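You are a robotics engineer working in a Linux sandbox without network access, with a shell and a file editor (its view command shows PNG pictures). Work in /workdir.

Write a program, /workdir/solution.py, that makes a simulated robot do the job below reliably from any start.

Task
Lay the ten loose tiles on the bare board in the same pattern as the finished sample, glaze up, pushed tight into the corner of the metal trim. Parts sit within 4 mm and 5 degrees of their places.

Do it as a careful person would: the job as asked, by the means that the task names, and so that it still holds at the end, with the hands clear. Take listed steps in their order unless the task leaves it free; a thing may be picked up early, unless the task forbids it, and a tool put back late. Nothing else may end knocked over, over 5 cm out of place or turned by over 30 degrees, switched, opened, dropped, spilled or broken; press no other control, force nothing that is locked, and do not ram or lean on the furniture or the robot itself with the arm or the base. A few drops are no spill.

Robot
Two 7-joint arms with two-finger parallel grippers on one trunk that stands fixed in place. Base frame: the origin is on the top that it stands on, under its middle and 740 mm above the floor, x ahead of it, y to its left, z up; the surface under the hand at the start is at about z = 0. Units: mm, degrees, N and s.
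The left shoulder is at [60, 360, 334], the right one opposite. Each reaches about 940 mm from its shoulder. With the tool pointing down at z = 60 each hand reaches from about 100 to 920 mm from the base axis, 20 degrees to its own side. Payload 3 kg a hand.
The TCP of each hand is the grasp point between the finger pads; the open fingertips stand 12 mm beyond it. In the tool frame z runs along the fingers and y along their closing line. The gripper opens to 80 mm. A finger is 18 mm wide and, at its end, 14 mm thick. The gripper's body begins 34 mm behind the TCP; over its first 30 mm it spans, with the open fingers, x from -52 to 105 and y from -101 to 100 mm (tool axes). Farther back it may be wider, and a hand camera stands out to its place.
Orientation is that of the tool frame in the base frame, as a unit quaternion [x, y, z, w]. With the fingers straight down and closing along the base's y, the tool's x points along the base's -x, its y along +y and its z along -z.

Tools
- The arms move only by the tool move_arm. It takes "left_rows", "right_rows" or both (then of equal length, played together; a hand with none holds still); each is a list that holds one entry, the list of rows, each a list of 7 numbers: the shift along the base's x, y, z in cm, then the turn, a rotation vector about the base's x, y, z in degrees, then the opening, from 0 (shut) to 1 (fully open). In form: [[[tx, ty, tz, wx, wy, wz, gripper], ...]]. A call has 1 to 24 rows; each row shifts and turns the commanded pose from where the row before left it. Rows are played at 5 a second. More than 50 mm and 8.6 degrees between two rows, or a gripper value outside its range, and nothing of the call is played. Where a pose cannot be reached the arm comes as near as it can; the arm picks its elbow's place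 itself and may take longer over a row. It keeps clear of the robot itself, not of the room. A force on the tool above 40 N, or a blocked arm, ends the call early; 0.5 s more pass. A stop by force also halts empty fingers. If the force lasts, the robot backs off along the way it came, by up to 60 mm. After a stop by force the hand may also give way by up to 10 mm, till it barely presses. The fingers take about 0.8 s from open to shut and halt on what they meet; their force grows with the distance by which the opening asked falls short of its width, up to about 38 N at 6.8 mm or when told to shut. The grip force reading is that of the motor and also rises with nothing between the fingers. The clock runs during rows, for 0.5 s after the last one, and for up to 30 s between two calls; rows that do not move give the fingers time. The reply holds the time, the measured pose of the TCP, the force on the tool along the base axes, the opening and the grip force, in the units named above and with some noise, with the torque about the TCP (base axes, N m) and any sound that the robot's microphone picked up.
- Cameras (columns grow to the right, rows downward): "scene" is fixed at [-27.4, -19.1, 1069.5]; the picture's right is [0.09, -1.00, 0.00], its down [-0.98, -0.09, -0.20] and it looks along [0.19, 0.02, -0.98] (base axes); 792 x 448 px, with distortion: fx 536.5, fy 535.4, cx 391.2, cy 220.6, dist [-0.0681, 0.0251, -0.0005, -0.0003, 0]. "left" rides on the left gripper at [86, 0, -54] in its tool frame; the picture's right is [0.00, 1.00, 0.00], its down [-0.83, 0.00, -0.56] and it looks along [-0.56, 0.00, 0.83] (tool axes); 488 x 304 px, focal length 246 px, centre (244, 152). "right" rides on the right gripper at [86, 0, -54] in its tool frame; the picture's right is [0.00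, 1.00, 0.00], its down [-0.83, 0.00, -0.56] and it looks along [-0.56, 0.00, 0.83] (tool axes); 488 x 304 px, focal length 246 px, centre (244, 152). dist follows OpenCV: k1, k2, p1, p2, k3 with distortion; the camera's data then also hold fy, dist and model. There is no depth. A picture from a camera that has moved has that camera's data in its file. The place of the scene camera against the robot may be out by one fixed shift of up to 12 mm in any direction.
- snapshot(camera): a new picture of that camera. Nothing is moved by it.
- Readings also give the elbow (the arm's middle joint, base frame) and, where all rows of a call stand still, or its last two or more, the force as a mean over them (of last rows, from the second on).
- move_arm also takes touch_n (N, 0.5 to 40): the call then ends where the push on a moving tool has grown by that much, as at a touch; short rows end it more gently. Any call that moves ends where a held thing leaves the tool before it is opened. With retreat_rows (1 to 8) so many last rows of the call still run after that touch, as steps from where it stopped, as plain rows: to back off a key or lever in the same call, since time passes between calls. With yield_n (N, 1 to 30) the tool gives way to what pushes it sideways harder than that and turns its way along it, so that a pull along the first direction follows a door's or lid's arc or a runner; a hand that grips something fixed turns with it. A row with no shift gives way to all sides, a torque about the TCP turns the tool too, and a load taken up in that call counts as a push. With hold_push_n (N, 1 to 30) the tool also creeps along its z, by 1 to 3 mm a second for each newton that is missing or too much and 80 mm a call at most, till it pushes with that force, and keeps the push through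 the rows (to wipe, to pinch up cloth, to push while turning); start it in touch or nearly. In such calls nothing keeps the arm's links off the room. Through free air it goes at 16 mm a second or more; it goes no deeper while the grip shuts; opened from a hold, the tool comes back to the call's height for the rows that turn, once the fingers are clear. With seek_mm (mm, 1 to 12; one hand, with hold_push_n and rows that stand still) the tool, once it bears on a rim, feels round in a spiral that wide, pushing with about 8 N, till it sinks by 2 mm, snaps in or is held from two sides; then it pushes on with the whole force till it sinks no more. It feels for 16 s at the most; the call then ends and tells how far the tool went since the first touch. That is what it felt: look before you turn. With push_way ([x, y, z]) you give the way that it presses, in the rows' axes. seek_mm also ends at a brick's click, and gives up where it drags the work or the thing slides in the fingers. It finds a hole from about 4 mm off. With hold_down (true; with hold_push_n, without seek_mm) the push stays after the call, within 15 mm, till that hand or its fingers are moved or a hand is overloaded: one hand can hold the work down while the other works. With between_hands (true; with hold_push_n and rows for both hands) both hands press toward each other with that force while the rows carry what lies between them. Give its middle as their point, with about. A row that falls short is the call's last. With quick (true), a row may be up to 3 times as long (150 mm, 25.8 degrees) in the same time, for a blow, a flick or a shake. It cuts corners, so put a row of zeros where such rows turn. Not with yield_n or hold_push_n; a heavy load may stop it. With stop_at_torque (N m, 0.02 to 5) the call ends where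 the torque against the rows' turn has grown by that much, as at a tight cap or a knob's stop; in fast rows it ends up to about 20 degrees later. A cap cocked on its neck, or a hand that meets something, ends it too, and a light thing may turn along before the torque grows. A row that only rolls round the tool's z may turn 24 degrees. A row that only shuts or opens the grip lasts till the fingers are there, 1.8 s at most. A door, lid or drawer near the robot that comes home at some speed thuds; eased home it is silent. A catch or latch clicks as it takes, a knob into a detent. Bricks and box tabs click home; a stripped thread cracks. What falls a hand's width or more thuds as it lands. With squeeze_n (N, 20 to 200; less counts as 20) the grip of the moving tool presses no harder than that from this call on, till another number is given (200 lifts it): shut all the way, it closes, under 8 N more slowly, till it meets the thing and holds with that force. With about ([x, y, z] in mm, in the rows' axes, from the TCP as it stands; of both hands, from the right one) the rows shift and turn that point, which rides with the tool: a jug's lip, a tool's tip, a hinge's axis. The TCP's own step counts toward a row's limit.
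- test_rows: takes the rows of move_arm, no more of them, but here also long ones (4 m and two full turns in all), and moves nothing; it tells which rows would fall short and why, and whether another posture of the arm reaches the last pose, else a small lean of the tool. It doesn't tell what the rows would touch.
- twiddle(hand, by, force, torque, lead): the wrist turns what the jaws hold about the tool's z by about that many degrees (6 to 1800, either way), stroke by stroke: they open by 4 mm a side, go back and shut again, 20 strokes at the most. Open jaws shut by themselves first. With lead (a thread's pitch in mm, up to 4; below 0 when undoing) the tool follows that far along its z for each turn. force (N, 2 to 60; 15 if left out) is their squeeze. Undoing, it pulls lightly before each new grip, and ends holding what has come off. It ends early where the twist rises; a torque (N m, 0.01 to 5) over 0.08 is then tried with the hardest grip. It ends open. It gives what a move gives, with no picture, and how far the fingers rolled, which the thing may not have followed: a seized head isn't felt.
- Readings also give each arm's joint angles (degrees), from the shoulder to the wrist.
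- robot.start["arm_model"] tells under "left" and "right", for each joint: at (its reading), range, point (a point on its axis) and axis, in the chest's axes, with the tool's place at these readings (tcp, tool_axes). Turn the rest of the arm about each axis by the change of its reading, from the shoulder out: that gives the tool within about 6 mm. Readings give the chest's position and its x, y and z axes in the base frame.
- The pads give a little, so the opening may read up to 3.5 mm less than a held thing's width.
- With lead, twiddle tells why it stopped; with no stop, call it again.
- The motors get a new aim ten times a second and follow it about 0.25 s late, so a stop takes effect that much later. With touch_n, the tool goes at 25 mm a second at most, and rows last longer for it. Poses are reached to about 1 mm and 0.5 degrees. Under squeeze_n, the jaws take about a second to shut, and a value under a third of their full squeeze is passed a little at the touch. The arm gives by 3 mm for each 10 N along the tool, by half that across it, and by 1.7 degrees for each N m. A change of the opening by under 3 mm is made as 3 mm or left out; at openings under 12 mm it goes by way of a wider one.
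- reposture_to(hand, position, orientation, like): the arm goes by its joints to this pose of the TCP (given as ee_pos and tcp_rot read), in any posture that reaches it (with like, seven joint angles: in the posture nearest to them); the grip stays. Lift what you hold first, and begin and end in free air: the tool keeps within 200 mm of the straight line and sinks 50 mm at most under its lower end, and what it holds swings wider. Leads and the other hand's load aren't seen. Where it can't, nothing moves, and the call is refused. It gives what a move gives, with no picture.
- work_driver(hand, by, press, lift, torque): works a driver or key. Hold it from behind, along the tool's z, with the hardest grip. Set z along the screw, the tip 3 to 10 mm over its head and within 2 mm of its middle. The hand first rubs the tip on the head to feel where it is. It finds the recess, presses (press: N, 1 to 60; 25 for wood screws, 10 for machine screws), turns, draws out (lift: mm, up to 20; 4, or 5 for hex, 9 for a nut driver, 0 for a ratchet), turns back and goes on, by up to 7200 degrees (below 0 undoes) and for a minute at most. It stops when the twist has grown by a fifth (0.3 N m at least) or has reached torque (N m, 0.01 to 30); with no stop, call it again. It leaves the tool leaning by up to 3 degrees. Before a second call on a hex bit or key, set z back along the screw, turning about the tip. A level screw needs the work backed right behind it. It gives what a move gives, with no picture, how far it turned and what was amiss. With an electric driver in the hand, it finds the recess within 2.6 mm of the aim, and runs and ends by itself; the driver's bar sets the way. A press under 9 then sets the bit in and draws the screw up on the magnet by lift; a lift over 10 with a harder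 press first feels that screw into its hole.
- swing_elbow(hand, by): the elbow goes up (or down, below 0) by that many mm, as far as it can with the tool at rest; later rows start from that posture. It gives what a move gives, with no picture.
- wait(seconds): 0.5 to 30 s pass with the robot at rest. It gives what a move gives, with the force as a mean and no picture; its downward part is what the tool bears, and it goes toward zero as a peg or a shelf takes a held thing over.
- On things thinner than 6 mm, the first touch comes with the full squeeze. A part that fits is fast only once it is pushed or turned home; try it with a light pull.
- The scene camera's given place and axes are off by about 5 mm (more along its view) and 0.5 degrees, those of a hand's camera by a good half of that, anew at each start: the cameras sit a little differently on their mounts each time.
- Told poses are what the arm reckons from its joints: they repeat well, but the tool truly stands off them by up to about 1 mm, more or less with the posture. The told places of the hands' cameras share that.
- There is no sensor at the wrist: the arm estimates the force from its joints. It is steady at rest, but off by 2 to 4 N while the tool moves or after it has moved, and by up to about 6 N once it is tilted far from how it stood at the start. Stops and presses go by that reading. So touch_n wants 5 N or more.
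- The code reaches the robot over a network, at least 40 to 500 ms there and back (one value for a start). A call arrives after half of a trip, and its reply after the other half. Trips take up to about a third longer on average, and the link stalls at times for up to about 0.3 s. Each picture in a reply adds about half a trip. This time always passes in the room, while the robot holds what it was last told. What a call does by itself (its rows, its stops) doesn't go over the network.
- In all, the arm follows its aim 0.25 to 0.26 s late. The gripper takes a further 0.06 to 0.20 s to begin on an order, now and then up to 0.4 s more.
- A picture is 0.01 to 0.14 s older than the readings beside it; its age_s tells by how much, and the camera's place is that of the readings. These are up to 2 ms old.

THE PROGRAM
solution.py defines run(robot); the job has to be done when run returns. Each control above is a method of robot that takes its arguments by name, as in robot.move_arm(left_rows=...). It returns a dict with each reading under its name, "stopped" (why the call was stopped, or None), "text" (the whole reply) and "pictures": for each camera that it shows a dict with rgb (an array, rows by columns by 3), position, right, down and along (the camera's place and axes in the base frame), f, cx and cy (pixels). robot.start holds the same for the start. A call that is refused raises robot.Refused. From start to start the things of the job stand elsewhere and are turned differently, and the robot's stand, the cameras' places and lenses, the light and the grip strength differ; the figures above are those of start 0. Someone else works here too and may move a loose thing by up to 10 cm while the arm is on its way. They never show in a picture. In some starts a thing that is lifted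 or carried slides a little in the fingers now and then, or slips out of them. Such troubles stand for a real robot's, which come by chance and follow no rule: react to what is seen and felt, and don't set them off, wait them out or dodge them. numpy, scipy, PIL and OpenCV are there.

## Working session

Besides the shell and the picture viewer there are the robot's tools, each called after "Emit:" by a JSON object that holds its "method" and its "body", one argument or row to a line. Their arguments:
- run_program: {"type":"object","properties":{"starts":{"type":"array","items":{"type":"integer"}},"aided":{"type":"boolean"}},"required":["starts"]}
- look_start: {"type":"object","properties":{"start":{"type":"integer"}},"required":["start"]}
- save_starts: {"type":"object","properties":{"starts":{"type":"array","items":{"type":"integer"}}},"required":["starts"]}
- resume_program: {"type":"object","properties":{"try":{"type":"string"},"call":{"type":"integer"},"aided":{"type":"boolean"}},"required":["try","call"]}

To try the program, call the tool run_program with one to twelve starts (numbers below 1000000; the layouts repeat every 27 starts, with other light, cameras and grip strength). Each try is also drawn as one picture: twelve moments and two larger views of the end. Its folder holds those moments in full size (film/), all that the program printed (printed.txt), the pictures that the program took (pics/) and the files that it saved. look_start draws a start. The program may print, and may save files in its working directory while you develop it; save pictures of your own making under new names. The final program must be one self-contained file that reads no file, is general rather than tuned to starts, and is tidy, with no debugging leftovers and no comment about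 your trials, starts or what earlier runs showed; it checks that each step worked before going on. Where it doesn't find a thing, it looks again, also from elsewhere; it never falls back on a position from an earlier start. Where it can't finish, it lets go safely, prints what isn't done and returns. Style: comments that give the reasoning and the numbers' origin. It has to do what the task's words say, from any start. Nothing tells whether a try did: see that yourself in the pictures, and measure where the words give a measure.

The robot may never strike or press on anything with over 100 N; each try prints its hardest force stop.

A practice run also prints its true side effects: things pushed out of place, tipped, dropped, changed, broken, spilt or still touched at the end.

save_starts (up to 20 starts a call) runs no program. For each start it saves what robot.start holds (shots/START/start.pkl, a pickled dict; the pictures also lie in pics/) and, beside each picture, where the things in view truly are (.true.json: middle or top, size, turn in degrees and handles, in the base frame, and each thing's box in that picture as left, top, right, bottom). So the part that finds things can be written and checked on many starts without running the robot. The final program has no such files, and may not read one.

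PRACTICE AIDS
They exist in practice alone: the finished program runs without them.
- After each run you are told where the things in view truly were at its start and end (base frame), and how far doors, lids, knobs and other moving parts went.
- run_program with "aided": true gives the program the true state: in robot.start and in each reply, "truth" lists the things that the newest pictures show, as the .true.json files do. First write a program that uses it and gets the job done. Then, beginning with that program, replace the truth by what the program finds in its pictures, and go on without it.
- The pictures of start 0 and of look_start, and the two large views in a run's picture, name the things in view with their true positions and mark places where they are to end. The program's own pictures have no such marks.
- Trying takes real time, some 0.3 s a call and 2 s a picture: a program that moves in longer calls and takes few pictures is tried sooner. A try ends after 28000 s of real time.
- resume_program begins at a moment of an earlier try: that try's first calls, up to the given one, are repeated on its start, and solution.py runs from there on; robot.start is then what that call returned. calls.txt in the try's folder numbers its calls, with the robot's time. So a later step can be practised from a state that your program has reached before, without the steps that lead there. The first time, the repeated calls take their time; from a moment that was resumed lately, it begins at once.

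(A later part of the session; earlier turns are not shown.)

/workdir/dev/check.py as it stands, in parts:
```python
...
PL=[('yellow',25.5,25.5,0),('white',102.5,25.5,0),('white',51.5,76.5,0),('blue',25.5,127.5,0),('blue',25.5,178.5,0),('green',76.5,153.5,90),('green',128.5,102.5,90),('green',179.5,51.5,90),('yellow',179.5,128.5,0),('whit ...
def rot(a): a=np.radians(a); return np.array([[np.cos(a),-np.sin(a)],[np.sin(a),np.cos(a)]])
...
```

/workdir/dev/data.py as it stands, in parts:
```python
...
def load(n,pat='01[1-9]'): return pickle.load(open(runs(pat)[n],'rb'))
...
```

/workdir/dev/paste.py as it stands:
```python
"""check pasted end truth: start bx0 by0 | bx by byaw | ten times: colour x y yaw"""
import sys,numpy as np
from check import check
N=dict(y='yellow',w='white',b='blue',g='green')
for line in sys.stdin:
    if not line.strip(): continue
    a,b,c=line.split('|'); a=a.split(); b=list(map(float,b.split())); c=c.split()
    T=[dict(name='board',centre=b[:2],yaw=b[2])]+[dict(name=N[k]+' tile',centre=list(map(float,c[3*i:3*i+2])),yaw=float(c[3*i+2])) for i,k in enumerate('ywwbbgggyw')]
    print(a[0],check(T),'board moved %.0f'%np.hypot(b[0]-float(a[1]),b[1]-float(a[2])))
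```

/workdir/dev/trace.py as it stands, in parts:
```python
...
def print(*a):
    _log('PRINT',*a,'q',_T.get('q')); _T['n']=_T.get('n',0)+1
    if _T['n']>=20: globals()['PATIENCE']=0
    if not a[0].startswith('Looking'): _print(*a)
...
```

```bash
cd /workdir/dev && python3 paste.py <<'EOF'
999 283 -122 | 281 -119 -91 | 363 -40 89 286 -39 -1 231 -193 -2 361 -143 179 360 -195 -1 309 -167 -91 208 -63 -91 259 -115 89 207 -140 89 336 -91 179
1000 250 291 | 254 288 178 | 331 206 88 280 233 -92 180 339 -92 177 211 178 229 209 178 257 311 -2 204 261 -2 310 360 178 233 363 178 333 283 -92
1001 229 -47 | 232 -49 165 | 229 29 165 246 -108 75 308 -72 75 190 -120 165 140 -106 -15 178 -64 165 241 -27 165 303 9 -15 288 -146 165 172 18 -105
1002 287 -133 | 287 -133 -99 | 211 -144 -9 303 -54 171 345 -113 -9 362 -167 171 354 -219 81 265 -126 -99 222 -68 -99 308 -185 -99 378 -66 171 228 -199 171
1004 283 378 | 283 376 -90 | 209 350 91 235 300 1 336 404 -180 363 302 -90 363 353 -90 208 427 91 312 327 90 260 377 91 362 455 0 285 455 -180
1005 205 -23 | 209 -22 179 | 188 53 -91 136 29 89 236 -76 89 134 -100 -91 185 -101 -1 160 -49 179 212 1 179 264 51 179 287 -103 -1 289 -26 -91
1006 329 -13 | 271 42 0 | 293 -32 180 191 45 -90 242 96 90 345 122 90 293 122 90 268 20 0 217 -32 180 319 71 180 191 122 90 345 -7 -90
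1007 236 -29 | 237 -31 -85 | 309 54 5 194 -111 -174 232 47 -175 318 -48 95 323 -99 -85 158 14 95 214 -32 95 270 -78 -85 165 -63 5 288 1 5
1008 318 -71 | 318 -72 -176 | 290 1 4 398 -69 -86 240 -28 94 301 -153 94 250 -156 -86 319 -49 4 272 -103 -176 367 6 4 403 -146 4 350 -123 94
1009 294 377 | 275 313 -86 | 349 397 4 231 235 -176 272 392 4 359 244 4 356 295 94 252 314 94 307 265 94 197 361 -86 203 284 -176 327 344 4
1010 246 -24 | 252 -24 -91 | 332 54 -1 255 55 -1 202 -99 -1 330 -99 179 331 -48 89 178 31 -91 229 -21 -91 279 -73 -91 177 -46 179 306 4 -1
1019 253 81 | 254 81 -91 | 334 160 -91 257 161 -1 308 109 -1 332 6 179 333 58 179 180 136 89 282 33 89 231 84 -90 179 59 0 203 7 -1
EOF
```

```text
999 nominal 4.2 tight 1.8 twist 0.8 tilt 0 n=10 board moved 4
1000 nominal 3.1 tight 1.2 twist 0.0 tilt 0 n=10 board moved 5
1001 nominal 3.2 tight 1.0 twist 0.1 tilt 0 n=10 board moved 4
1002 nominal 4.3 tight 1.4 twist 0.0 tilt 0 n=10 board moved 0
1004 nominal 2.8 tight 1.9 twist 0.5 tilt 0 n=10 board moved 2
1005 nominal 3.8 tight 0.9 twist 0.3 tilt 0 n=10 board moved 4
1006 nominal 4.1 tight 1.5 twist 0.2 tilt 0 n=10 board moved 80
1007 nominal 2.6 tight 2.1 twist 1.0 tilt 0 n=10 board moved 2
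1008 nominal 3.6 tight 0.8 twist 0.2 tilt 0 n=10 board moved 1
1009 nominal 3.4 tight 1.5 twist 0.4 tilt 0 n=10 board moved 67
1010 nominal 3.2 tight 1.3 twist 0.1 tilt 0 n=10 board moved 6
1019 nominal 3.8 tight 1.5 twist 0.8 tilt 0 n=10 board moved 1
```

View /workdir/runs/026_start1009/film.png

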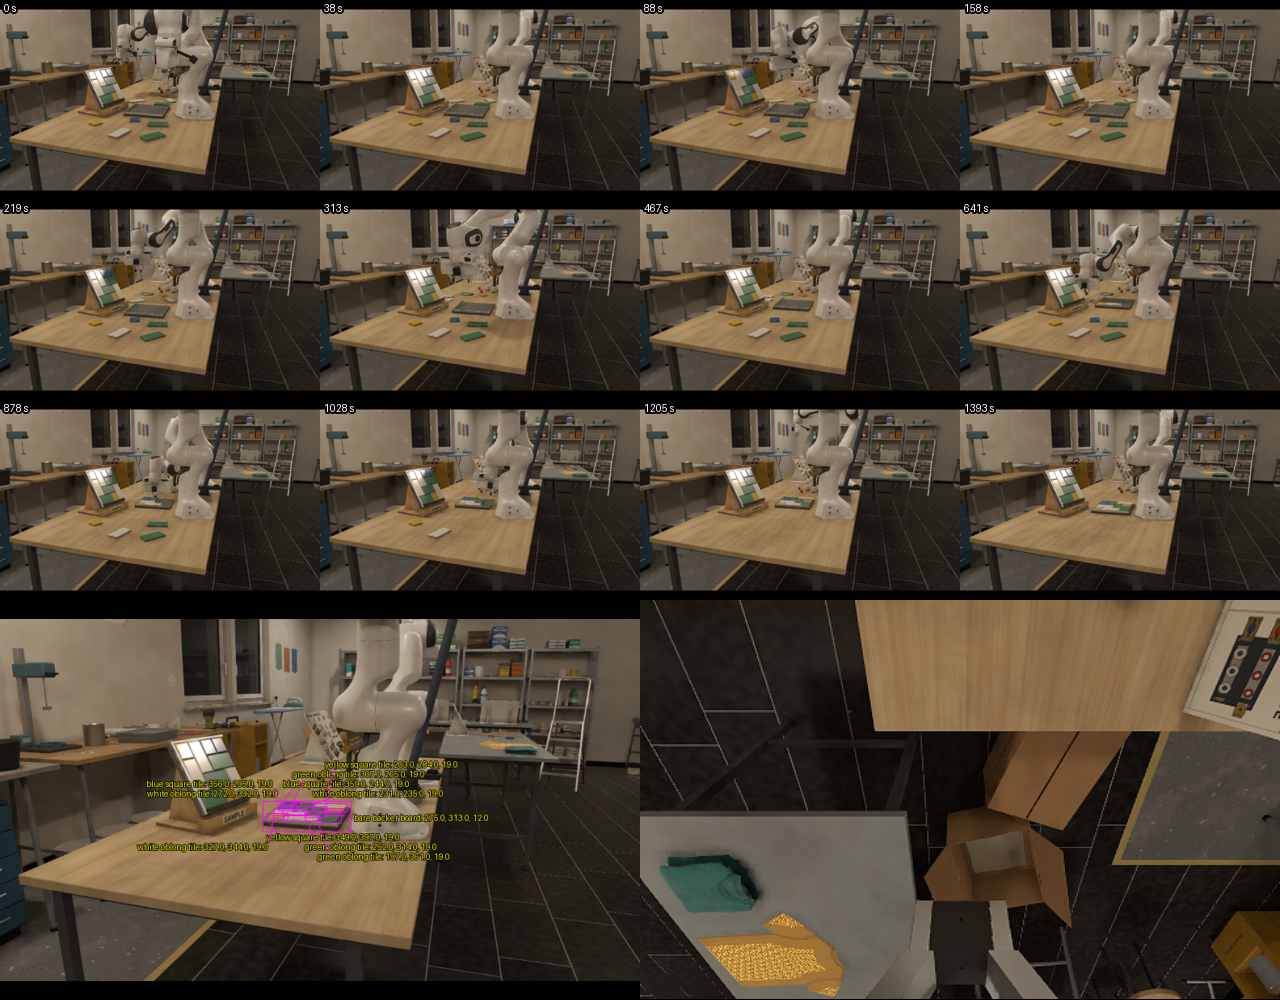

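View /workdir/runs/026_start1006/film.png

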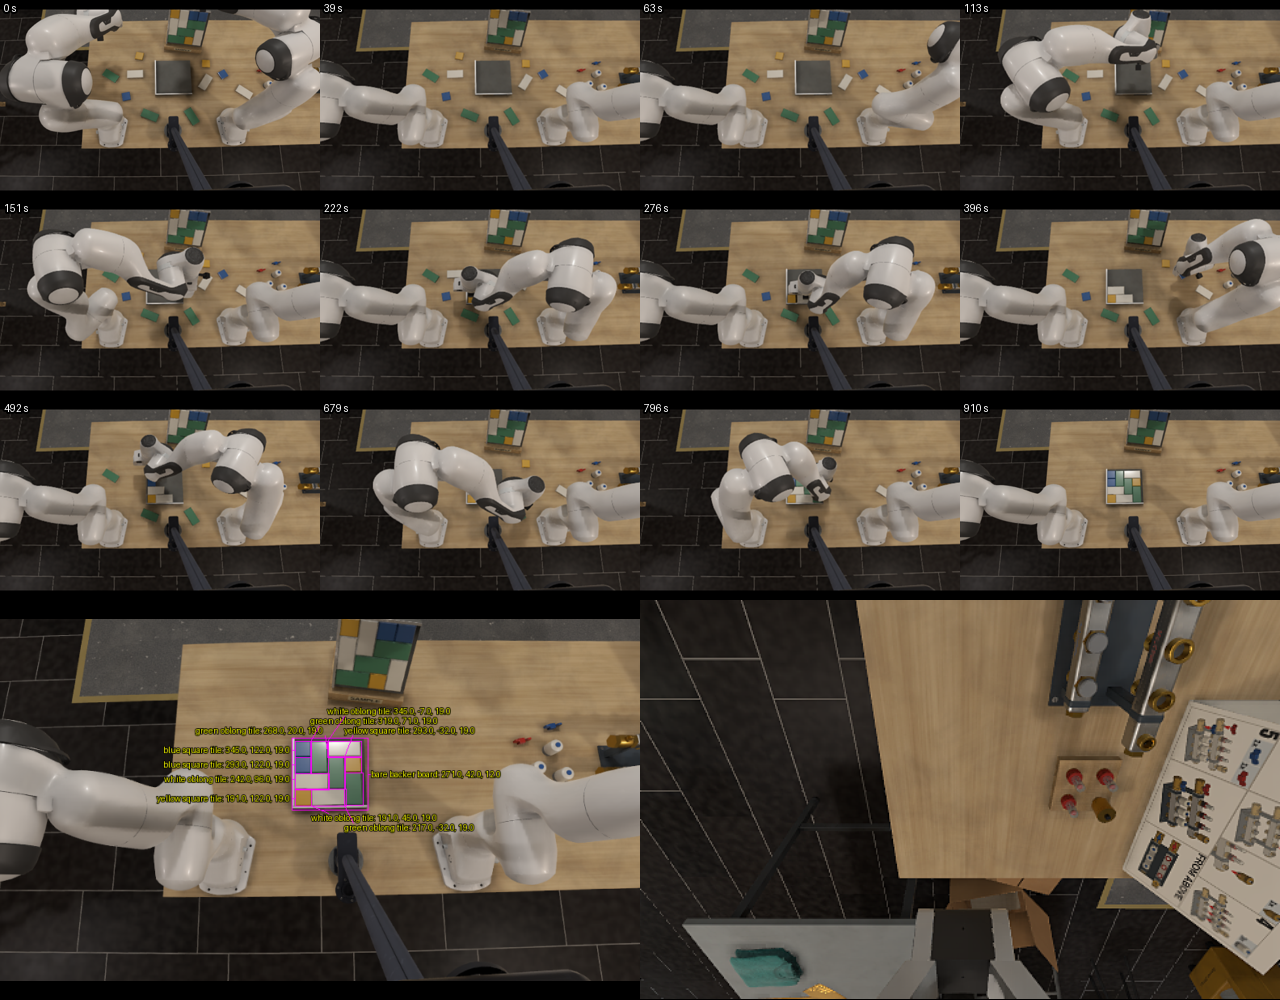

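```bash
cd /workdir && cmp solution.py runs/026_start1006/solution.py && cmp solution.py runs/025_start1020/solution.py && echo same
cd dev && cat > over.py <<'EOF'
"""Which tile reads over 4 mm, and on which side of its tight place does the reading lie?"""
import sys,numpy as np
from check import PL,rot
N=dict(y='yellow',w='white',b='blue',g='green')
for line in sys.stdin:
    a,b,c=line.split('|'); b=np.array(b.split(),float); c=np.array(c.split(),float).reshape(10,3)
    cols=[N[k] for k in 'ywwbbgggyw']; best=None
    tight=np.array([p[1:3] for p in PL]); nom=np.ceil(tight/26)*26
    for dy in np.linspace(-.5,.5,11):
        P=(c[:,:2]-b[:2])@rot(-(b[2]-90+dy)).T+105
        Q=np.array([min((p for p,k in zip(P,cols) if k==pl[0]),key=lambda p:np.hypot(*(p-pl[1:3]))) for pl in PL])
        s=((Q-tight)**2).sum()
        if best is None or s<best[0]: best=s,Q
    Q=best[1]; e=np.hypot(*(Q-nom).T)
    print(a.split()[0],[(PL[i][0],tuple(tight[i]),'err %.1f'%e[i],'from tight',(Q[i]-tight[i]).round(1).tolist()) for i in np.where(e>4)[0]],
          'corner tile from tight',(Q[0]-tight[0]).round(1).tolist())
EOF
python3 over.py <<'EOF'
1013 306 151 | 306 151 -179 | 386 72 -179 230 200 90 385 149 -89 284 71 -89 232 70 1 308 174 -179 258 121 1 359 225 1 282 224 1 335 97 -89
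1017 270 -154 | 270 -154 -95 | 357 -82 -5 280 -75 175 215 -225 -5 348 -183 -5 344 -235 -5 248 -149 85 201 -94 85 295 -205 85 195 -171 -95 327 -130 -5
1020 283 478 | 289 482 -90 | 215 459 0 343 511 -180 241 408 -180 369 460 -180 369 408 0 318 434 90 215 536 90 266 485 90 369 562 -90 292 562 0
1023 206 -112 | 210 -113 178 | 287 -195 -92 290 -118 -92 237 -168 88 185 -192 88 134 -190 88 214 -90 178 161 -140 178 267 -41 178 190 -38 -2 138 -62 88
999 283 -122 | 281 -119 -91 | 363 -40 89 286 -39 -1 231 -193 -2 361 -143 179 360 -195 -1 309 -167 -91 208 -63 -91 259 -115 89 207 -140 89 336 -91 179
1002 287 -133 | 287 -133 -99 | 211 -144 -9 303 -54 171 345 -113 -9 362 -167 171 354 -219 81 265 -126 -99 222 -68 -99 308 -185 -99 378 -66 171 228 -199 171
1006 329 -13 | 271 42 0 | 293 -32 180 191 45 -90 242 96 90 345 122 90 293 122 90 268 20 0 217 -32 180 319 71 180 191 122 90 345 -7 -90
EOF
```

```text
same
1013 [('yellow', (np.float64(179.5), np.float64(128.5)), 'err 4.1', 'from tight', [-1.3, -0.1])] corner tile from tight [-0.2, 0.2]
1017 [('yellow', (np.float64(179.5), np.float64(128.5)), 'err 4.1', 'from tight', [-1.3, -0.0])] corner tile from tight [-0.9, 0.2]
1020 [('white', (np.float64(153.5), np.float64(179.5)), 'err 4.2', 'from tight', [-0.5, -0.5])] corner tile from tight [-0.5, -0.5]
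1023 [('white', (np.float64(153.5), np.float64(179.5)), 'err 4.2', 'from tight', [-0.2, -0.7])] corner tile from tight [0.4, -0.5]
999 [('green', (np.float64(76.5), np.float64(153.5)), 'err 4.1', 'from tight', [-0.5, -1.1]), ('yellow', (np.float64(179.5), np.float64(128.5)), 'err 4.2', 'from tight', [-1.0, -1.0])] corner tile from tight [-0.8, -1.2]
1002 [('yellow', (np.float64(179.5), np.float64(128.5)), 'err 4.3', 'from tight', [-1.2, -0.7])] corner tile from tight [0.1, -0.9]
1006 [('yellow', (np.float64(179.5), np.float64(128.5)), 'err 4.1', 'from tight', [-0.6, -1.2])] corner tile from tight [-0.2, -0.8]
```

```bash
cd /workdir/runs && head -3 026_start1006/calls.txt | cut -c1-220; echo ...; sed -n 56,92p 026_start1006/calls.txt | cut -c1-170; cat 026_start1006/printed.txt 026_start1009/printed.txt; echo; cat 025_*/printed.txt 026_*/printed.txt | sort | uniq -c | sort -rn; grep -l slipped 025_*/printed.txt 026_*/printed.txt | wc -l
```

```text
1 2.1 s move_arm
2 4.1 s move_arm
3 7.5 s reposture_to
...
56 123.6 s reposture_to
57 124.0 s snapshot
58 135.4 s reposture_to
59 135.8 s snapshot
60 138.9 s reposture_to
61 139.4 s snapshot
62 143.0 s reposture_to
63 143.4 s snapshot
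64 150.9 s reposture_to
65 151.3 s snapshot
66 154.9 s reposture_to
67 155.3 s snapshot
68 167.4 s reposture_to
69 171.9 s reposture_to
70 176.1 s reposture_to
71 178.7 s reposture_to
72 181.7 s reposture_to
73 184.6 s reposture_to
74 186.9 s reposture_to
75 188.2 s move_arm
76 188.7 s snapshot
77 189.4 s test_rows
78 192.4 s move_arm
79 194.4 s move_arm
80 195.8 s move_arm
81 198.2 s reposture_to
82 198.7 s snapshot
83 199.4 s test_rows
84 203.0 s move_arm
85 204.3 s move_arm
86 205.7 s move_arm
87 206.1 s snapshot
88 209.7 s reposture_to
89 211.4 s move_arm
90 211.9 s snapshot
91 212.6 s test_rows
92 215.7 s move_arm
Looking again: the board isn't where it should be.
All tiles lie tight in the sample's pattern.
Looking again: a tile slipped out of the fingers.
Looking again: the board isn't where it should be.
All tiles lie tight in the sample's pattern.

     24 All tiles lie tight in the sample's pattern.
     14 Looking again: a tile slipped out of the fingers.
      3 Looking again: the board isn't where it should be.
      3 Looking again: no clear way to carry the yellow square tile.
      2 Looking again: the yellow square tile isn't where it should be.
      2 Looking again: the left hand fell short.
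      2 Looking again: the green oblong tile isn't where it should be.
      2 Looking again: no clear way to carry the white oblong tile.
      1 Looking again: the right hand didn't get down.
      1 Looking again: the left hand didn't get down.
      1 Looking again: the board wasn't found.
      1 Looking again: the blue square tile isn't where it should be.
8
```

```bash
cd /workdir/dev && cat > ends.txt <<'EOF'
1011 291 -106 | 291 -105 -93 | 216 -124 87 299 -26 -3 238 -177 -4 369 -133 -3 366 -184 -93 220 -47 -93 317 -155 87 268 -101 87 375 -30 87 347 -80 -3
1012 247 372 | 253 368 -93 | 337 443 -93 308 393 -3 200 295 -2 331 341 -3 328 290 177 230 371 -93 278 317 -93 181 424 -93 177 348 87 260 447 177
1013 306 151 | 306 151 -179 | 386 72 -179 230 200 90 385 149 -89 284 71 -89 232 70 1 308 174 -179 258 121 1 359 225 1 282 224 1 335 97 -89
1014 245 -131 | 245 -130 -86 | 319 -45 -176 242 -51 4 297 -98 4 326 -147 4 330 -199 -176 222 -129 94 277 -176 94 167 -82 94 173 -158 4 200 -209 4
1015 297 474 | 297 478 -95 | 383 551 -95 306 557 -5 242 408 -5 374 449 175 371 398 -95 274 482 85 321 427 85 227 537 -95 221 460 -5 353 502 175
1016 275 455 | 273 460 -87 | 200 433 93 271 540 -177 228 383 3 354 442 3 357 391 3 250 462 93 196 510 93 304 414 93 348 544 3 325 492 -177
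1017 270 -154 | 270 -154 -95 | 357 -82 -5 280 -75 175 215 -225 -5 348 -183 -5 344 -235 -5 248 -149 85 201 -94 85 295 -205 85 195 -171 -95 327 -130 -5
1018 191 -13 | 193 -13 -175 | 279 -85 -85 226 -64 95 272 -8 -85 177 -94 5 127 -99 5 193 10 -175 147 -45 5 240 66 5 163 59 -175 115 30 95
1020 283 478 | 289 482 -90 | 215 459 0 343 511 -180 241 408 -180 369 460 -180 369 408 0 318 434 90 215 536 90 266 485 90 369 562 -90 292 562 0
1022 283 378 | 285 374 -91 | 366 452 179 234 300 -1 340 402 179 363 299 -1 364 350 -1 211 428 89 312 324 89 262 376 -91 210 351 89 289 454 179
1023 206 -112 | 210 -113 178 | 287 -195 -92 290 -118 -92 237 -168 88 185 -192 88 134 -190 88 214 -90 178 161 -140 178 267 -41 178 190 -38 -2 138 -62 88
1003 335 -154 | 335 -154 -180 | 312 -80 90 415 -157 -90 260 -105 90 313 -234 90 260 -234 -180 389 -80 0 287 -183 -180 338 -131 0 415 -234 90 364 -208 90
999 283 -122 | 281 -119 -91 | 363 -40 89 286 -39 -1 231 -193 -2 361 -143 179 360 -195 -1 309 -167 -91 208 -63 -91 259 -115 89 207 -140 89 336 -91 179
1000 250 291 | 254 288 178 | 331 206 88 280 233 -92 180 339 -92 177 211 178 229 209 178 257 311 -2 204 261 -2 310 360 178 233 363 178 333 283 -92
1001 229 -47 | 232 -49 165 | 229 29 165 246 -108 75 308 -72 75 190 -120 165 140 -106 -15 178 -64 165 241 -27 165 303 9 -15 288 -146 165 172 18 -105
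1002 287 -133 | 287 -133 -99 | 211 -144 -9 303 -54 171 345 -113 -9 362 -167 171 354 -219 81 265 -126 -99 222 -68 -99 308 -185 -99 378 -66 171 228 -199 171
1004 283 378 | 283 376 -90 | 209 350 91 235 300 1 336 404 -180 363 302 -90 363 353 -90 208 427 91 312 327 90 260 377 91 362 455 0 285 455 -180
1005 205 -23 | 209 -22 179 | 188 53 -91 136 29 89 236 -76 89 134 -100 -91 185 -101 -1 160 -49 179 212 1 179 264 51 179 287 -103 -1 289 -26 -91
1006 329 -13 | 271 42 0 | 293 -32 180 191 45 -90 242 96 90 345 122 90 293 122 90 268 20 0 217 -32 180 319 71 180 191 122 90 345 -7 -90
1007 236 -29 | 237 -31 -85 | 309 54 5 194 -111 -174 232 47 -175 318 -48 95 323 -99 -85 158 14 95 214 -32 95 270 -78 -85 165 -63 5 288 1 5
1008 318 -71 | 318 -72 -176 | 290 1 4 398 -69 -86 240 -28 94 301 -153 94 250 -156 -86 319 -49 4 272 -103 -176 367 6 4 403 -146 4 350 -123 94
1009 294 377 | 275 313 -86 | 349 397 4 231 235 -176 272 392 4 359 244 4 356 295 94 252 314 94 307 265 94 197 361 -86 203 284 -176 327 344 4
1010 246 -24 | 252 -24 -91 | 332 54 -1 255 55 -1 202 -99 -1 330 -99 179 331 -48 89 178 31 -91 229 -21 -91 279 -73 -91 177 -46 179 306 4 -1
1019 253 81 | 254 81 -91 | 334 160 -91 257 161 -1 308 109 -1 332 6 179 333 58 179 180 136 89 282 33 89 231 84 -90 179 59 0 203 7 -1
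EOF
cat > avg.py <<'EOF'
import numpy as np
from check import PL,rot
N=dict(y='yellow',w='white',b='blue',g='green'); cols=[N[k] for k in 'ywwbbgggyw']
tight=np.array([p[1:3] for p in PL]); nom=np.ceil(tight/26)*26; A=[]; names=[]
for line in open('ends.txt'):
    a,b,c=line.split('|'); b=np.array(b.split(),float); c=np.array(c.split(),float).reshape(10,3); best=None
    for dy in np.linspace(-.5,.5,21):
        P=(c[:,:2]-b[:2])@rot(-(b[2]-90+dy)).T+105
        Q=np.array([min((p for p,k in zip(P,cols) if k==pl[0]),key=lambda p:np.hypot(*(p-pl[1:3]))) for pl in PL])
        s=((Q-tight)**2).sum()
        if best is None or s<best[0]: best=s,Q
    A.append(best[1]); names.append(a.split()[0])
A=np.array(A)
for i,pl in enumerate(PL):
    d=A[:,i]-tight[i]
    print(pl[:3],'mean from tight',d.mean(0).round(2),'sd',d.std(0).round(2),'mean pos from grid %.2f'%np.hypot(*(A[:,i].mean(0)-nom[i])))
print('rounding alone gives sd %.2f'%np.sqrt(2/12))
# no tile can lie inside the trim: take out the part of the board's rounding that this reveals
for n,Q in zip(names,A):
    off=np.minimum([(Q-tight)[[0,2,3,4],0].mean(),(Q-tight)[[0,1,7],1].mean()],0)
    print(n,'%.1f -> %.1f'%(np.hypot(*(Q-nom).T).max(),np.hypot(*(Q-off-nom).T).max()),end=' | ')
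EOF
python3 avg.py; echo; python3 - <<'EOF'
import json,glob
f=sorted(glob.glob('/workdir/shots/*/pics/*scene*.true.json'))[0]
d=json.load(open(f)); d=d if isinstance(d,list) else d.get('things',d)
for t in d[:4]: print(t)
EOF
```

```text
('yellow', 25.5, 25.5) mean from tight [ 0.01 -0.17] sd [0.4  0.56] mean pos from grid 0.83
('white', 102.5, 25.5) mean from tight [ 0.   -0.06] sd [0.47 0.55] mean pos from grid 1.60
('white', 51.5, 76.5) mean from tight [-0.36 -0.05] sd [0.41 0.52] mean pos from grid 1.77
('blue', 25.5, 127.5) mean from tight [-0.17 -0.01] sd [0.34 0.57] mean pos from grid 2.60
('blue', 25.5, 178.5) mean from tight [-0.27  0.53] sd [0.49 0.55] mean pos from grid 3.07
('green', 76.5, 153.5) mean from tight [-0.11 -0.03] sd [0.51 0.69] mean pos from grid 3.00
('green', 128.5, 102.5) mean from tight [-0.57 -0.01] sd [0.34 0.65] mean pos from grid 2.57
('green', 179.5, 51.5) mean from tight [-0.1   0.07] sd [0.37 0.75] mean pos from grid 2.63
('yellow', 179.5, 128.5) mean from tight [-0.38 -0.03] sd [0.47 0.81] mean pos from grid 3.26
('white', 153.5, 179.5) mean from tight [0.48 0.46] sd [0.59 0.66] mean pos from grid 2.86
rounding alone gives sd 0.41
1011 3.6 -> 3.4 | 1012 3.2 -> 3.2 | 1013 4.1 -> 3.7 | 1014 3.8 -> 3.5 | 1015 3.5 -> 3.4 | 1016 3.7 -> 3.2 | 1017 4.1 -> 3.1 | 1018 4.0 -> 3.9 | 1020 4.2 -> 3.5 | 1022 3.5 -> 3.4 | 1023 4.1 -> 3.6 | 1003 3.7 -> 3.0 | 999 4.2 -> 2.9 | 1000 3.2 -> 3.0 | 1001 3.2 -> 3.2 | 1002 4.3 -> 3.8 | 1004 2.8 -> 2.8 | 1005 3.9 -> 3.7 | 1006 4.2 -> 3.4 | 1007 2.6 -> 2.6 | 1008 3.7 -> 3.2 | 1009 3.4 -> 3.3 | 1010 3.2 -> 3.2 | 1019 3.8 -> 3.3 | 
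{'name': 'bare backer board', 'centre': [283.0, -122.0, 12.0], 'size': [226.0, 226.0, 24.0], 'yaw': -90.0, 'tilt': 0, 'foot_top_z': [0.0, 24.0], 'box': [394, 122, 512, 241]}
{'name': 'yellow square tile', 'centre': [309.0, -283.0, 6.0], 'size': [51.0, 51.0, 12.0], 'yaw': 7.0, 'tilt': 0, 'foot_top_z': [0.0, 12.0], 'box': [517, 164, 545, 190]}
{'name': 'white oblong tile', 'centre': [250.0, 44.0, 6.0], 'size': [103.0, 51.0, 12.0], 'yaw': -178.0, 'tilt': 0, 'foot_top_z': [0.0, 12.0], 'box': [357, 166, 385, 216]}
{'name': 'white oblong tile', 'centre': [253.0, -416.0, 6.0], 'size': [103.0, 51.0, 12.0], 'yaw': -25.0, 'tilt': 0, 'foot_top_z': [0.0, 12.0], 'box': [571, 181, 616, 236]}
```

```bash
cd /workdir/runs && for s in 1006 1009; do python3 - $s <<'EOF'
import sys,glob,json,re
s=sys.argv[1]
calls=[l.split() for l in open(f'026_start{s}/calls.txt')]
print(s,'first test_rows (a lowering) at',[ (c[0],c[1]) for c in calls if c[3]=='test_rows'][:14])
print(' pictures kept:',[f.split('/')[-1][:-4] for f in sorted(glob.glob(f'026_start{s}/pics/*.png'))][:70])
EOF
done
```

```text
1006 first test_rows (a lowering) at [('77', '189.4'), ('83', '199.4'), ('91', '212.6'), ('93', '216.1'), ('98', '226.2'), ('100', '229.6'), ('108', '244.7'), ('114', '254.7'), ('122', '268.7'), ('124', '272.1'), ('129', '280.5'), ('131', '283.9'), ('144', '318.0'), ('152', '330.7')]
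 pictures kept: ['000_left', '000_right', '000_scene', '008_left', '010_left', '013_left', '015_left', '018_left', '020_left', '023_left', '025_left', '029_right', '032_right', '034_right', '037_right', '039_right', '042_right', '044_right', '047_right', '051_right', '054_right', '056_right', '059_right', '066_left', '069_left', '072_left', '074_left', '077_left', '079_left', '082_left', '085_left', '087_left', '099_right', '106_right', '111_right', '115_right', '123_right', '131_right', '134_right', '141_right', '147_right', '150_right', '158_right', '165_right', '175_left', '183_left', '189_left', '198_right', '206_right', '213_right', '217_right', '223_right', '229_right', '232_right', '239_right', '247_right', '250_right', '258_right', '263_right', '266_right', '274_right', '281_right', '284_right', '293_right', '298_right', '301_right', '309_right', '316_right', '319_right', '327_right']
1009 first test_rows (a lowering) at [('65', '169.2'), ('70', '178.9'), ('78', '192.4'), ('95', '235.8'), ('100', '246.2'), ('108', '263.3'), ('113', '274.1'), ('141', '372.5'), ('143', '376.0'), ('154', '401.1'), ('156', '404.7'), ('171', '447.4'), ('173', '450.9'), ('188', '493.5')]
 pictures kept: ['000_left', '000_right', '000_scene', '008_left', '010_left', '013_left', '015_left', '018_left', '020_left', '023_left', '025_left', '029_right', '032_right', '034_right', '037_right', '039_right', '042_right', '044_right', '047_right', '051_right', '054_right', '058_right', '060_right', '070_left', '072_left', '075_left', '083_right', '095_right', '098_right', '107_right', '110_right', '113_right', '115_right', '119_right', '130_right', '134_right', '145_right', '153_left', '155_left', '157_left', '160_left', '162_left', '171_right', '179_right', '186_left', '198_right', '205_left',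 '217_right', '224_left', '236_right', '239_right', '245_right', '251_right', '254_right', '261_right', '269_right', '272_right', '278_right', '284_right', '287_right', '294_right', '301_right', '305_right', '311_right', '316_right', '319_right', '327_right', '334_right', '337_right', '343_right']
```

Emit:
{"method": "run_program", "body": {
  "starts": [1021,1024,1025]
}}

```text
start 1021: the program ran to its end; ended at 734 s after 416 calls; force stops 0; side effects: none; picture: runs/027_start1021/film.png
truly, at the start (base frame, mm): bare backer board middle [236.0, -13.0, 12.0], turned -12.0 degrees; yellow square tile middle [600.0, -301.0, 6.0], turned 166.0 degrees; white oblong tile middle [276.0, 421.0, 6.0], turned 10.0 degrees; white oblong tile middle [219.0, -347.0, 6.0], turned -18.0 degrees; blue square tile middle [421.0, 175.0, 6.0], turned -153.0 degrees; blue square tile middle [440.0, -158.0, 6.0], turned -14.0 degrees; green oblong tile middle [432.0, 322.0, 6.0], turned 180.0 degrees; green oblong tile middle [306.0, -218.0, 6.0], turned -21.0 degrees; green oblong tile middle [313.0, 201.0, 6.0], turned -29.0 degrees; yellow square tile middle [193.0, 318.0, 6.0], turned 55.0 degrees; white oblong tile middle [452.0, -479.0, 6.0], turned -34.0 degrees; tile sample middle [601.0, 21.0, 127.0], turned -87.0 degrees
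truly, at the end (base frame, mm): bare backer board middle [235.0, -13.0, 12.0], turned -12.0 degrees; yellow square tile middle [175.0, 82.0, 19.0], turned 78.0 degrees; white oblong tile middle [219.0, 46.0, 19.0], turned -102.0 degrees; white oblong tile middle [297.0, -78.0, 19.0], turned 77.0 degrees; blue square tile middle [325.0, 49.0, 19.0], turned 78.0 degrees; blue square tile middle [274.0, 60.0, 19.0], turned -12.0 degrees; green oblong tile middle [228.0, -35.0, 19.0], turned 168.0 degrees; green oblong tile middle [289.0, 4.0, 19.0], turned 168.0 degrees; green oblong tile middle [167.0, -74.0, 19.0], turned -12.0 degrees; yellow square tile middle [242.0, -90.0, 19.0], turned 168.0 degrees; white oblong tile middle [158.0, 7.0, 19.0], turned -102.0 degrees
All tiles lie tight in the sample's pattern.

start 1024: the program ran to its end; ended at 920 s after 474 calls; force stops 0; side effects: none; picture: runs/027_start1024/film.png
truly, at the start (base frame, mm): bare backer board middle [263.0, -129.0, 12.0], turned -167.0 degrees; yellow square tile middle [525.0, -338.0, 6.0], turned -69.0 degrees; white oblong tile middle [353.0, 84.0, 6.0], turned 20.0 degrees; white oblong tile middle [157.0, -549.0, 6.0], turned 74.0 degrees; blue square tile middle [342.0, 236.0, 6.0], turned -98.0 degrees; blue square tile middle [504.0, -421.0, 6.0], turned -100.0 degrees; green oblong tile middle [226.0, 270.0, 6.0], turned -43.0 degrees; green oblong tile middle [230.0, -381.0, 6.0], turned -12.0 degrees; green oblong tile middle [178.0, 78.0, 6.0], turned -98.0 degrees; yellow square tile middle [491.0, 199.0, 6.0], turned 1.0 degrees; white oblong tile middle [359.0, -489.0, 6.0], turned 180.0 degrees; tile sample middle [566.0, -124.0, 127.0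], turned -113.0 degrees
truly, at the end (base frame, mm): bare backer board middle [263.0, -130.0, 12.0], turned -168.0 degrees; yellow square tile middle [225.0, -62.0, 19.0], turned 103.0 degrees; white oblong tile middle [342.0, -115.0, 19.0], turned -78.0 degrees; white oblong tile middle [180.0, -98.0, 19.0], turned -78.0 degrees; blue square tile middle [259.0, -212.0, 19.0], turned -168.0 degrees; blue square tile middle [208.0, -224.0, 19.0], turned 12.0 degrees; green oblong tile middle [261.0, -107.0, 19.0], turned 13.0 degrees; green oblong tile middle [300.0, -45.0, 19.0], turned 13.0 degrees; green oblong tile middle [222.0, -168.0, 19.0], turned -167.0 degrees; yellow square tile middle [358.0, -190.0, 19.0], turned -78.0 degrees; white oblong tile middle [303.0, -176.0, 19.0], turned -77.0 degrees
Looking again: a tile slipped out of the fingers.
All tiles lie tight in the sample's pattern.

start 1025: the program ran to its end; ended at 697 s after 437 calls; force stops 0; side effects: none; picture: runs/027_start1025/film.png
truly, at the start (base frame, mm): bare backer board middle [308.0, -91.0, 12.0], turned -98.0 degrees; yellow square tile middle [165.0, -524.0, 6.0], turned -171.0 degrees; white oblong tile middle [168.0, 149.0, 6.0], turned -98.0 degrees; white oblong tile middle [242.0, -434.0, 6.0], turned -25.0 degrees; blue square tile middle [570.0, 1.0, 6.0], turned 175.0 degrees; blue square tile middle [424.0, -498.0, 6.0], turned -38.0 degrees; green oblong tile middle [278.0, 174.0, 6.0], turned 32.0 degrees; green oblong tile middle [215.0, -278.0, 6.0], turned 12.0 degrees; green oblong tile middle [384.0, 340.0, 6.0], turned -12.0 degrees; yellow square tile middle [432.0, 158.0, 6.0], turned -51.0 degrees; white oblong tile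 middle [373.0, -313.0, 6.0], turned 145.0 degrees; tile sample middle [564.0, -192.0, 127.0], turned -88.0 degrees
truly, at the end (base frame, mm): bare backer board middle [308.0, -91.0, 12.0], turned -98.0 degrees; yellow square tile middle [231.0, -103.0, 19.0], turned -8.0 degrees; white oblong tile middle [366.0, -70.0, 19.0], turned -8.0 degrees; white oblong tile middle [249.0, -158.0, 19.0], turned -8.0 degrees; blue square tile middle [377.0, -175.0, 19.0], turned 82.0 degrees; blue square tile middle [384.0, -124.0, 19.0], turned -8.0 degrees; green oblong tile middle [242.0, -27.0, 19.0], turned 82.0 degrees; green oblong tile middle [286.0, -85.0, 19.0], turned 82.0 degrees; green oblong tile middle [330.0, -142.0, 19.0], turned -98.0 degrees; yellow square tile middle [398.0, -23.0, 19.0], turned 172.0 degrees; white oblong tile middle [322.0, -12.0, 19.0], turned 172.0 degrees
Looking again: the white oblong tile isn't where it should be.
All tiles lie tight in the sample's pattern.
```

```bash
cd /workdir/dev && cat > ends3.txt <<'EOF'
1021 236 -13 | 235 -13 -12 | 175 82 78 219 46 -102 297 -78 77 325 49 78 274 60 -12 228 -35 168 289 4 168 167 -74 -12 242 -90 168 158 7 -102
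1024 263 -129 | 263 -130 -168 | 225 -62 103 342 -115 -78 180 -98 -78 259 -212 -168 208 -224 12 261 -107 13 300 -45 13 222 -168 -167 358 -190 -78 303 -176 -77
1025 308 -91 | 308 -91 -98 | 231 -103 -8 366 -70 -8 249 -158 -8 377 -175 82 384 -124 -8 242 -27 82 286 -85 82 330 -142 -98 398 -23 172 322 -12 172
EOF
python3 paste.py < ends3.txt; python3 over.py < ends3.txt; grep -q '^1021' ends.txt || cat ends3.txt >> ends.txt; python3 avg.py; echo
cd /workdir && cmp solution.py runs/027_start1025/solution.py && echo unchanged
grep -nE 'open\(|pickle|truth|imwrite|np\.save|trace|TODO|debug' solution.py; grep -n 'print(' solution.py
echo slips $(cat runs/02[567]_*/printed.txt | grep -c slipped) in $(grep -l slipped runs/02[567]_*/printed.txt | wc -l) tries
```

```text
1021 nominal 3.7 tight 1.5 twist 0.5 tilt 0 n=10 board moved 1
1024 nominal 3.5 tight 1.1 twist 0.6 tilt 0 n=10 board moved 1
1025 nominal 4.1 tight 1.2 twist 0.1 tilt 0 n=10 board moved 0
1021 [] corner tile from tight [-0.3, 0.4]
1024 [] corner tile from tight [0.5, -0.4]
1025 [('green', (np.float64(76.5), np.float64(153.5)), 'err 4.1', 'from tight', [-0.5, -1.1])] corner tile from tight [-0.0, -0.5]
('yellow', 25.5, 25.5) mean from tight [ 0.02 -0.16] sd [0.4  0.54] mean pos from grid 0.82
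('white', 102.5, 25.5) mean from tight [-0.01 -0.11] sd [0.45 0.56] mean pos from grid 1.63
('white', 51.5, 76.5) mean from tight [-0.38 -0.08] sd [0.41 0.51] mean pos from grid 1.81
('blue', 25.5, 127.5) mean from tight [-0.17 -0.07] sd [0.33 0.57] mean pos from grid 2.66
('blue', 25.5, 178.5) mean from tight [-0.3   0.52] sd [0.46 0.53] mean pos from grid 3.09
('green', 76.5, 153.5) mean from tight [-0.1  -0.06] sd [0.49 0.7 ] mean pos from grid 3.02
('green', 128.5, 102.5) mean from tight [-0.58 -0.02] sd [0.32 0.63] mean pos from grid 2.58
('green', 179.5, 51.5) mean from tight [-0.08  0.02] sd [0.37 0.74] mean pos from grid 2.63
('yellow', 179.5, 128.5) mean from tight [-0.36 -0.09] sd [0.47 0.79] mean pos from grid 3.28
('white', 153.5, 179.5) mean from tight [0.53 0.41] sd [0.59 0.65] mean pos from grid 2.87
rounding alone gives sd 0.41
1011 3.6 -> 3.4 | 1012 3.2 -> 3.2 | 1013 4.1 -> 3.7 | 1014 3.8 -> 3.5 | 1015 3.5 -> 3.4 | 1016 3.7 -> 3.2 | 1017 4.1 -> 3.1 | 1018 4.0 -> 3.9 | 1020 4.2 -> 3.5 | 1022 3.5 -> 3.4 | 1023 4.1 -> 3.6 | 1003 3.7 -> 3.0 | 999 4.2 -> 2.9 | 1000 3.2 -> 3.0 | 1001 3.2 -> 3.2 | 1002 4.3 -> 3.8 | 1004 2.8 -> 2.8 | 1005 3.9 -> 3.7 | 1006 4.2 -> 3.4 | 1007 2.6 -> 2.6 | 1008 3.7 -> 3.2 | 1009 3.4 -> 3.3 | 1010 3.2 -> 3.2 | 1019 3.8 -> 3.3 | 1021 3.7 -> 3.3 | 1024 3.5 -> 3.0 | 1025 4.1 -> 3.3 | 
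unchanged
2277:                print(f"Looking again: {new}.")
2293:            print("All tiles lie tight in the sample's pattern.")
2295:            print("Not done: the sample, the board or the tiles weren't found; nothing is laid.")
2297:            print("Not done, still to lay:", ", ".join(map(str, scene.places[len(scene.laid):])))
2299:            print("Not done: all tiles are laid, but they weren't seen to lie tight.")
2301:            print("Not done: the board isn't back where it lay.")
slips 15 in 9 tries
```

View /workdir/runs/027_start1024/film.png

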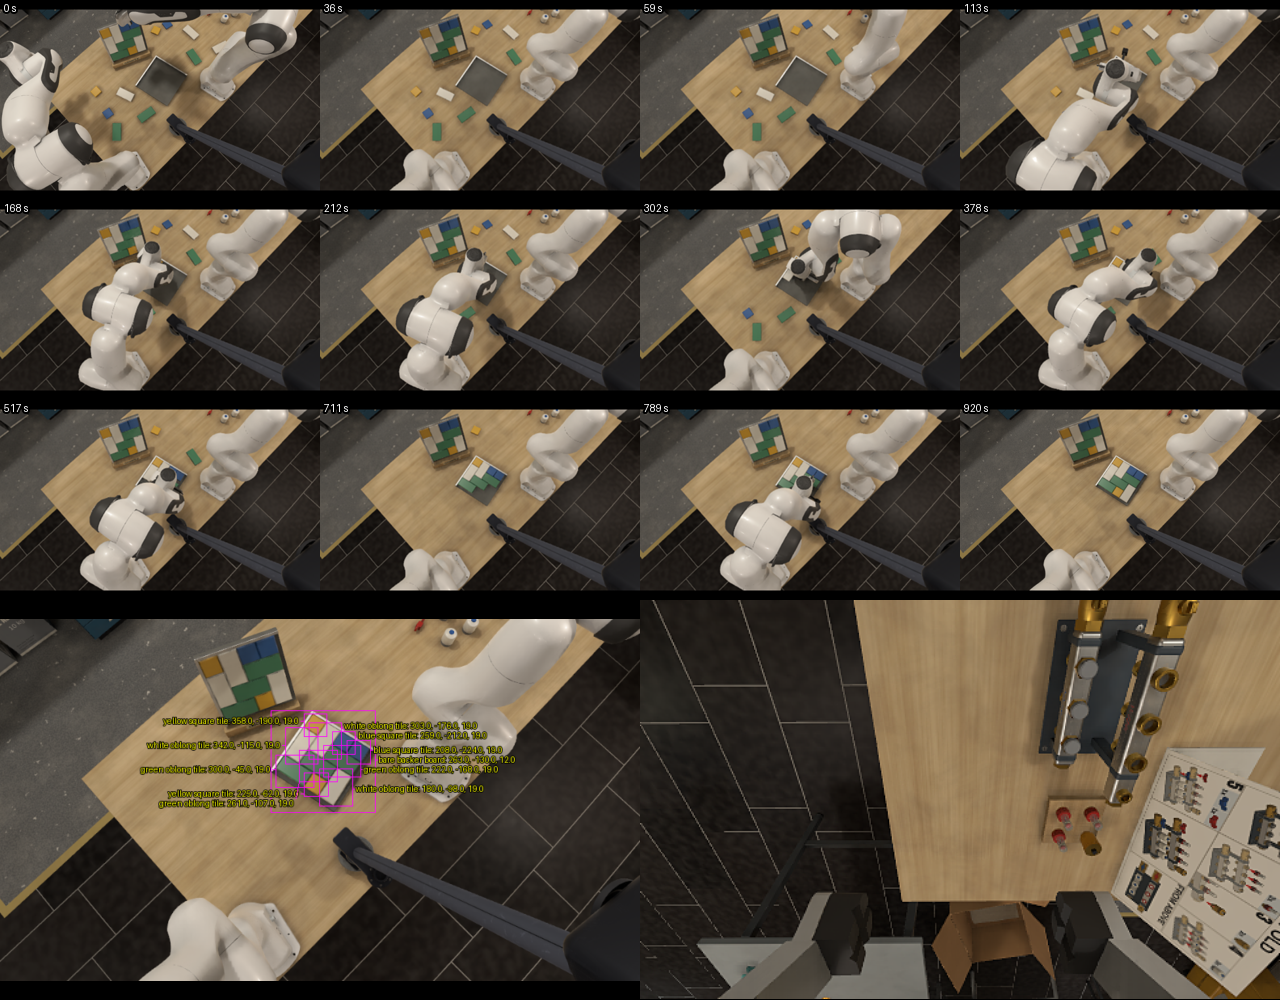

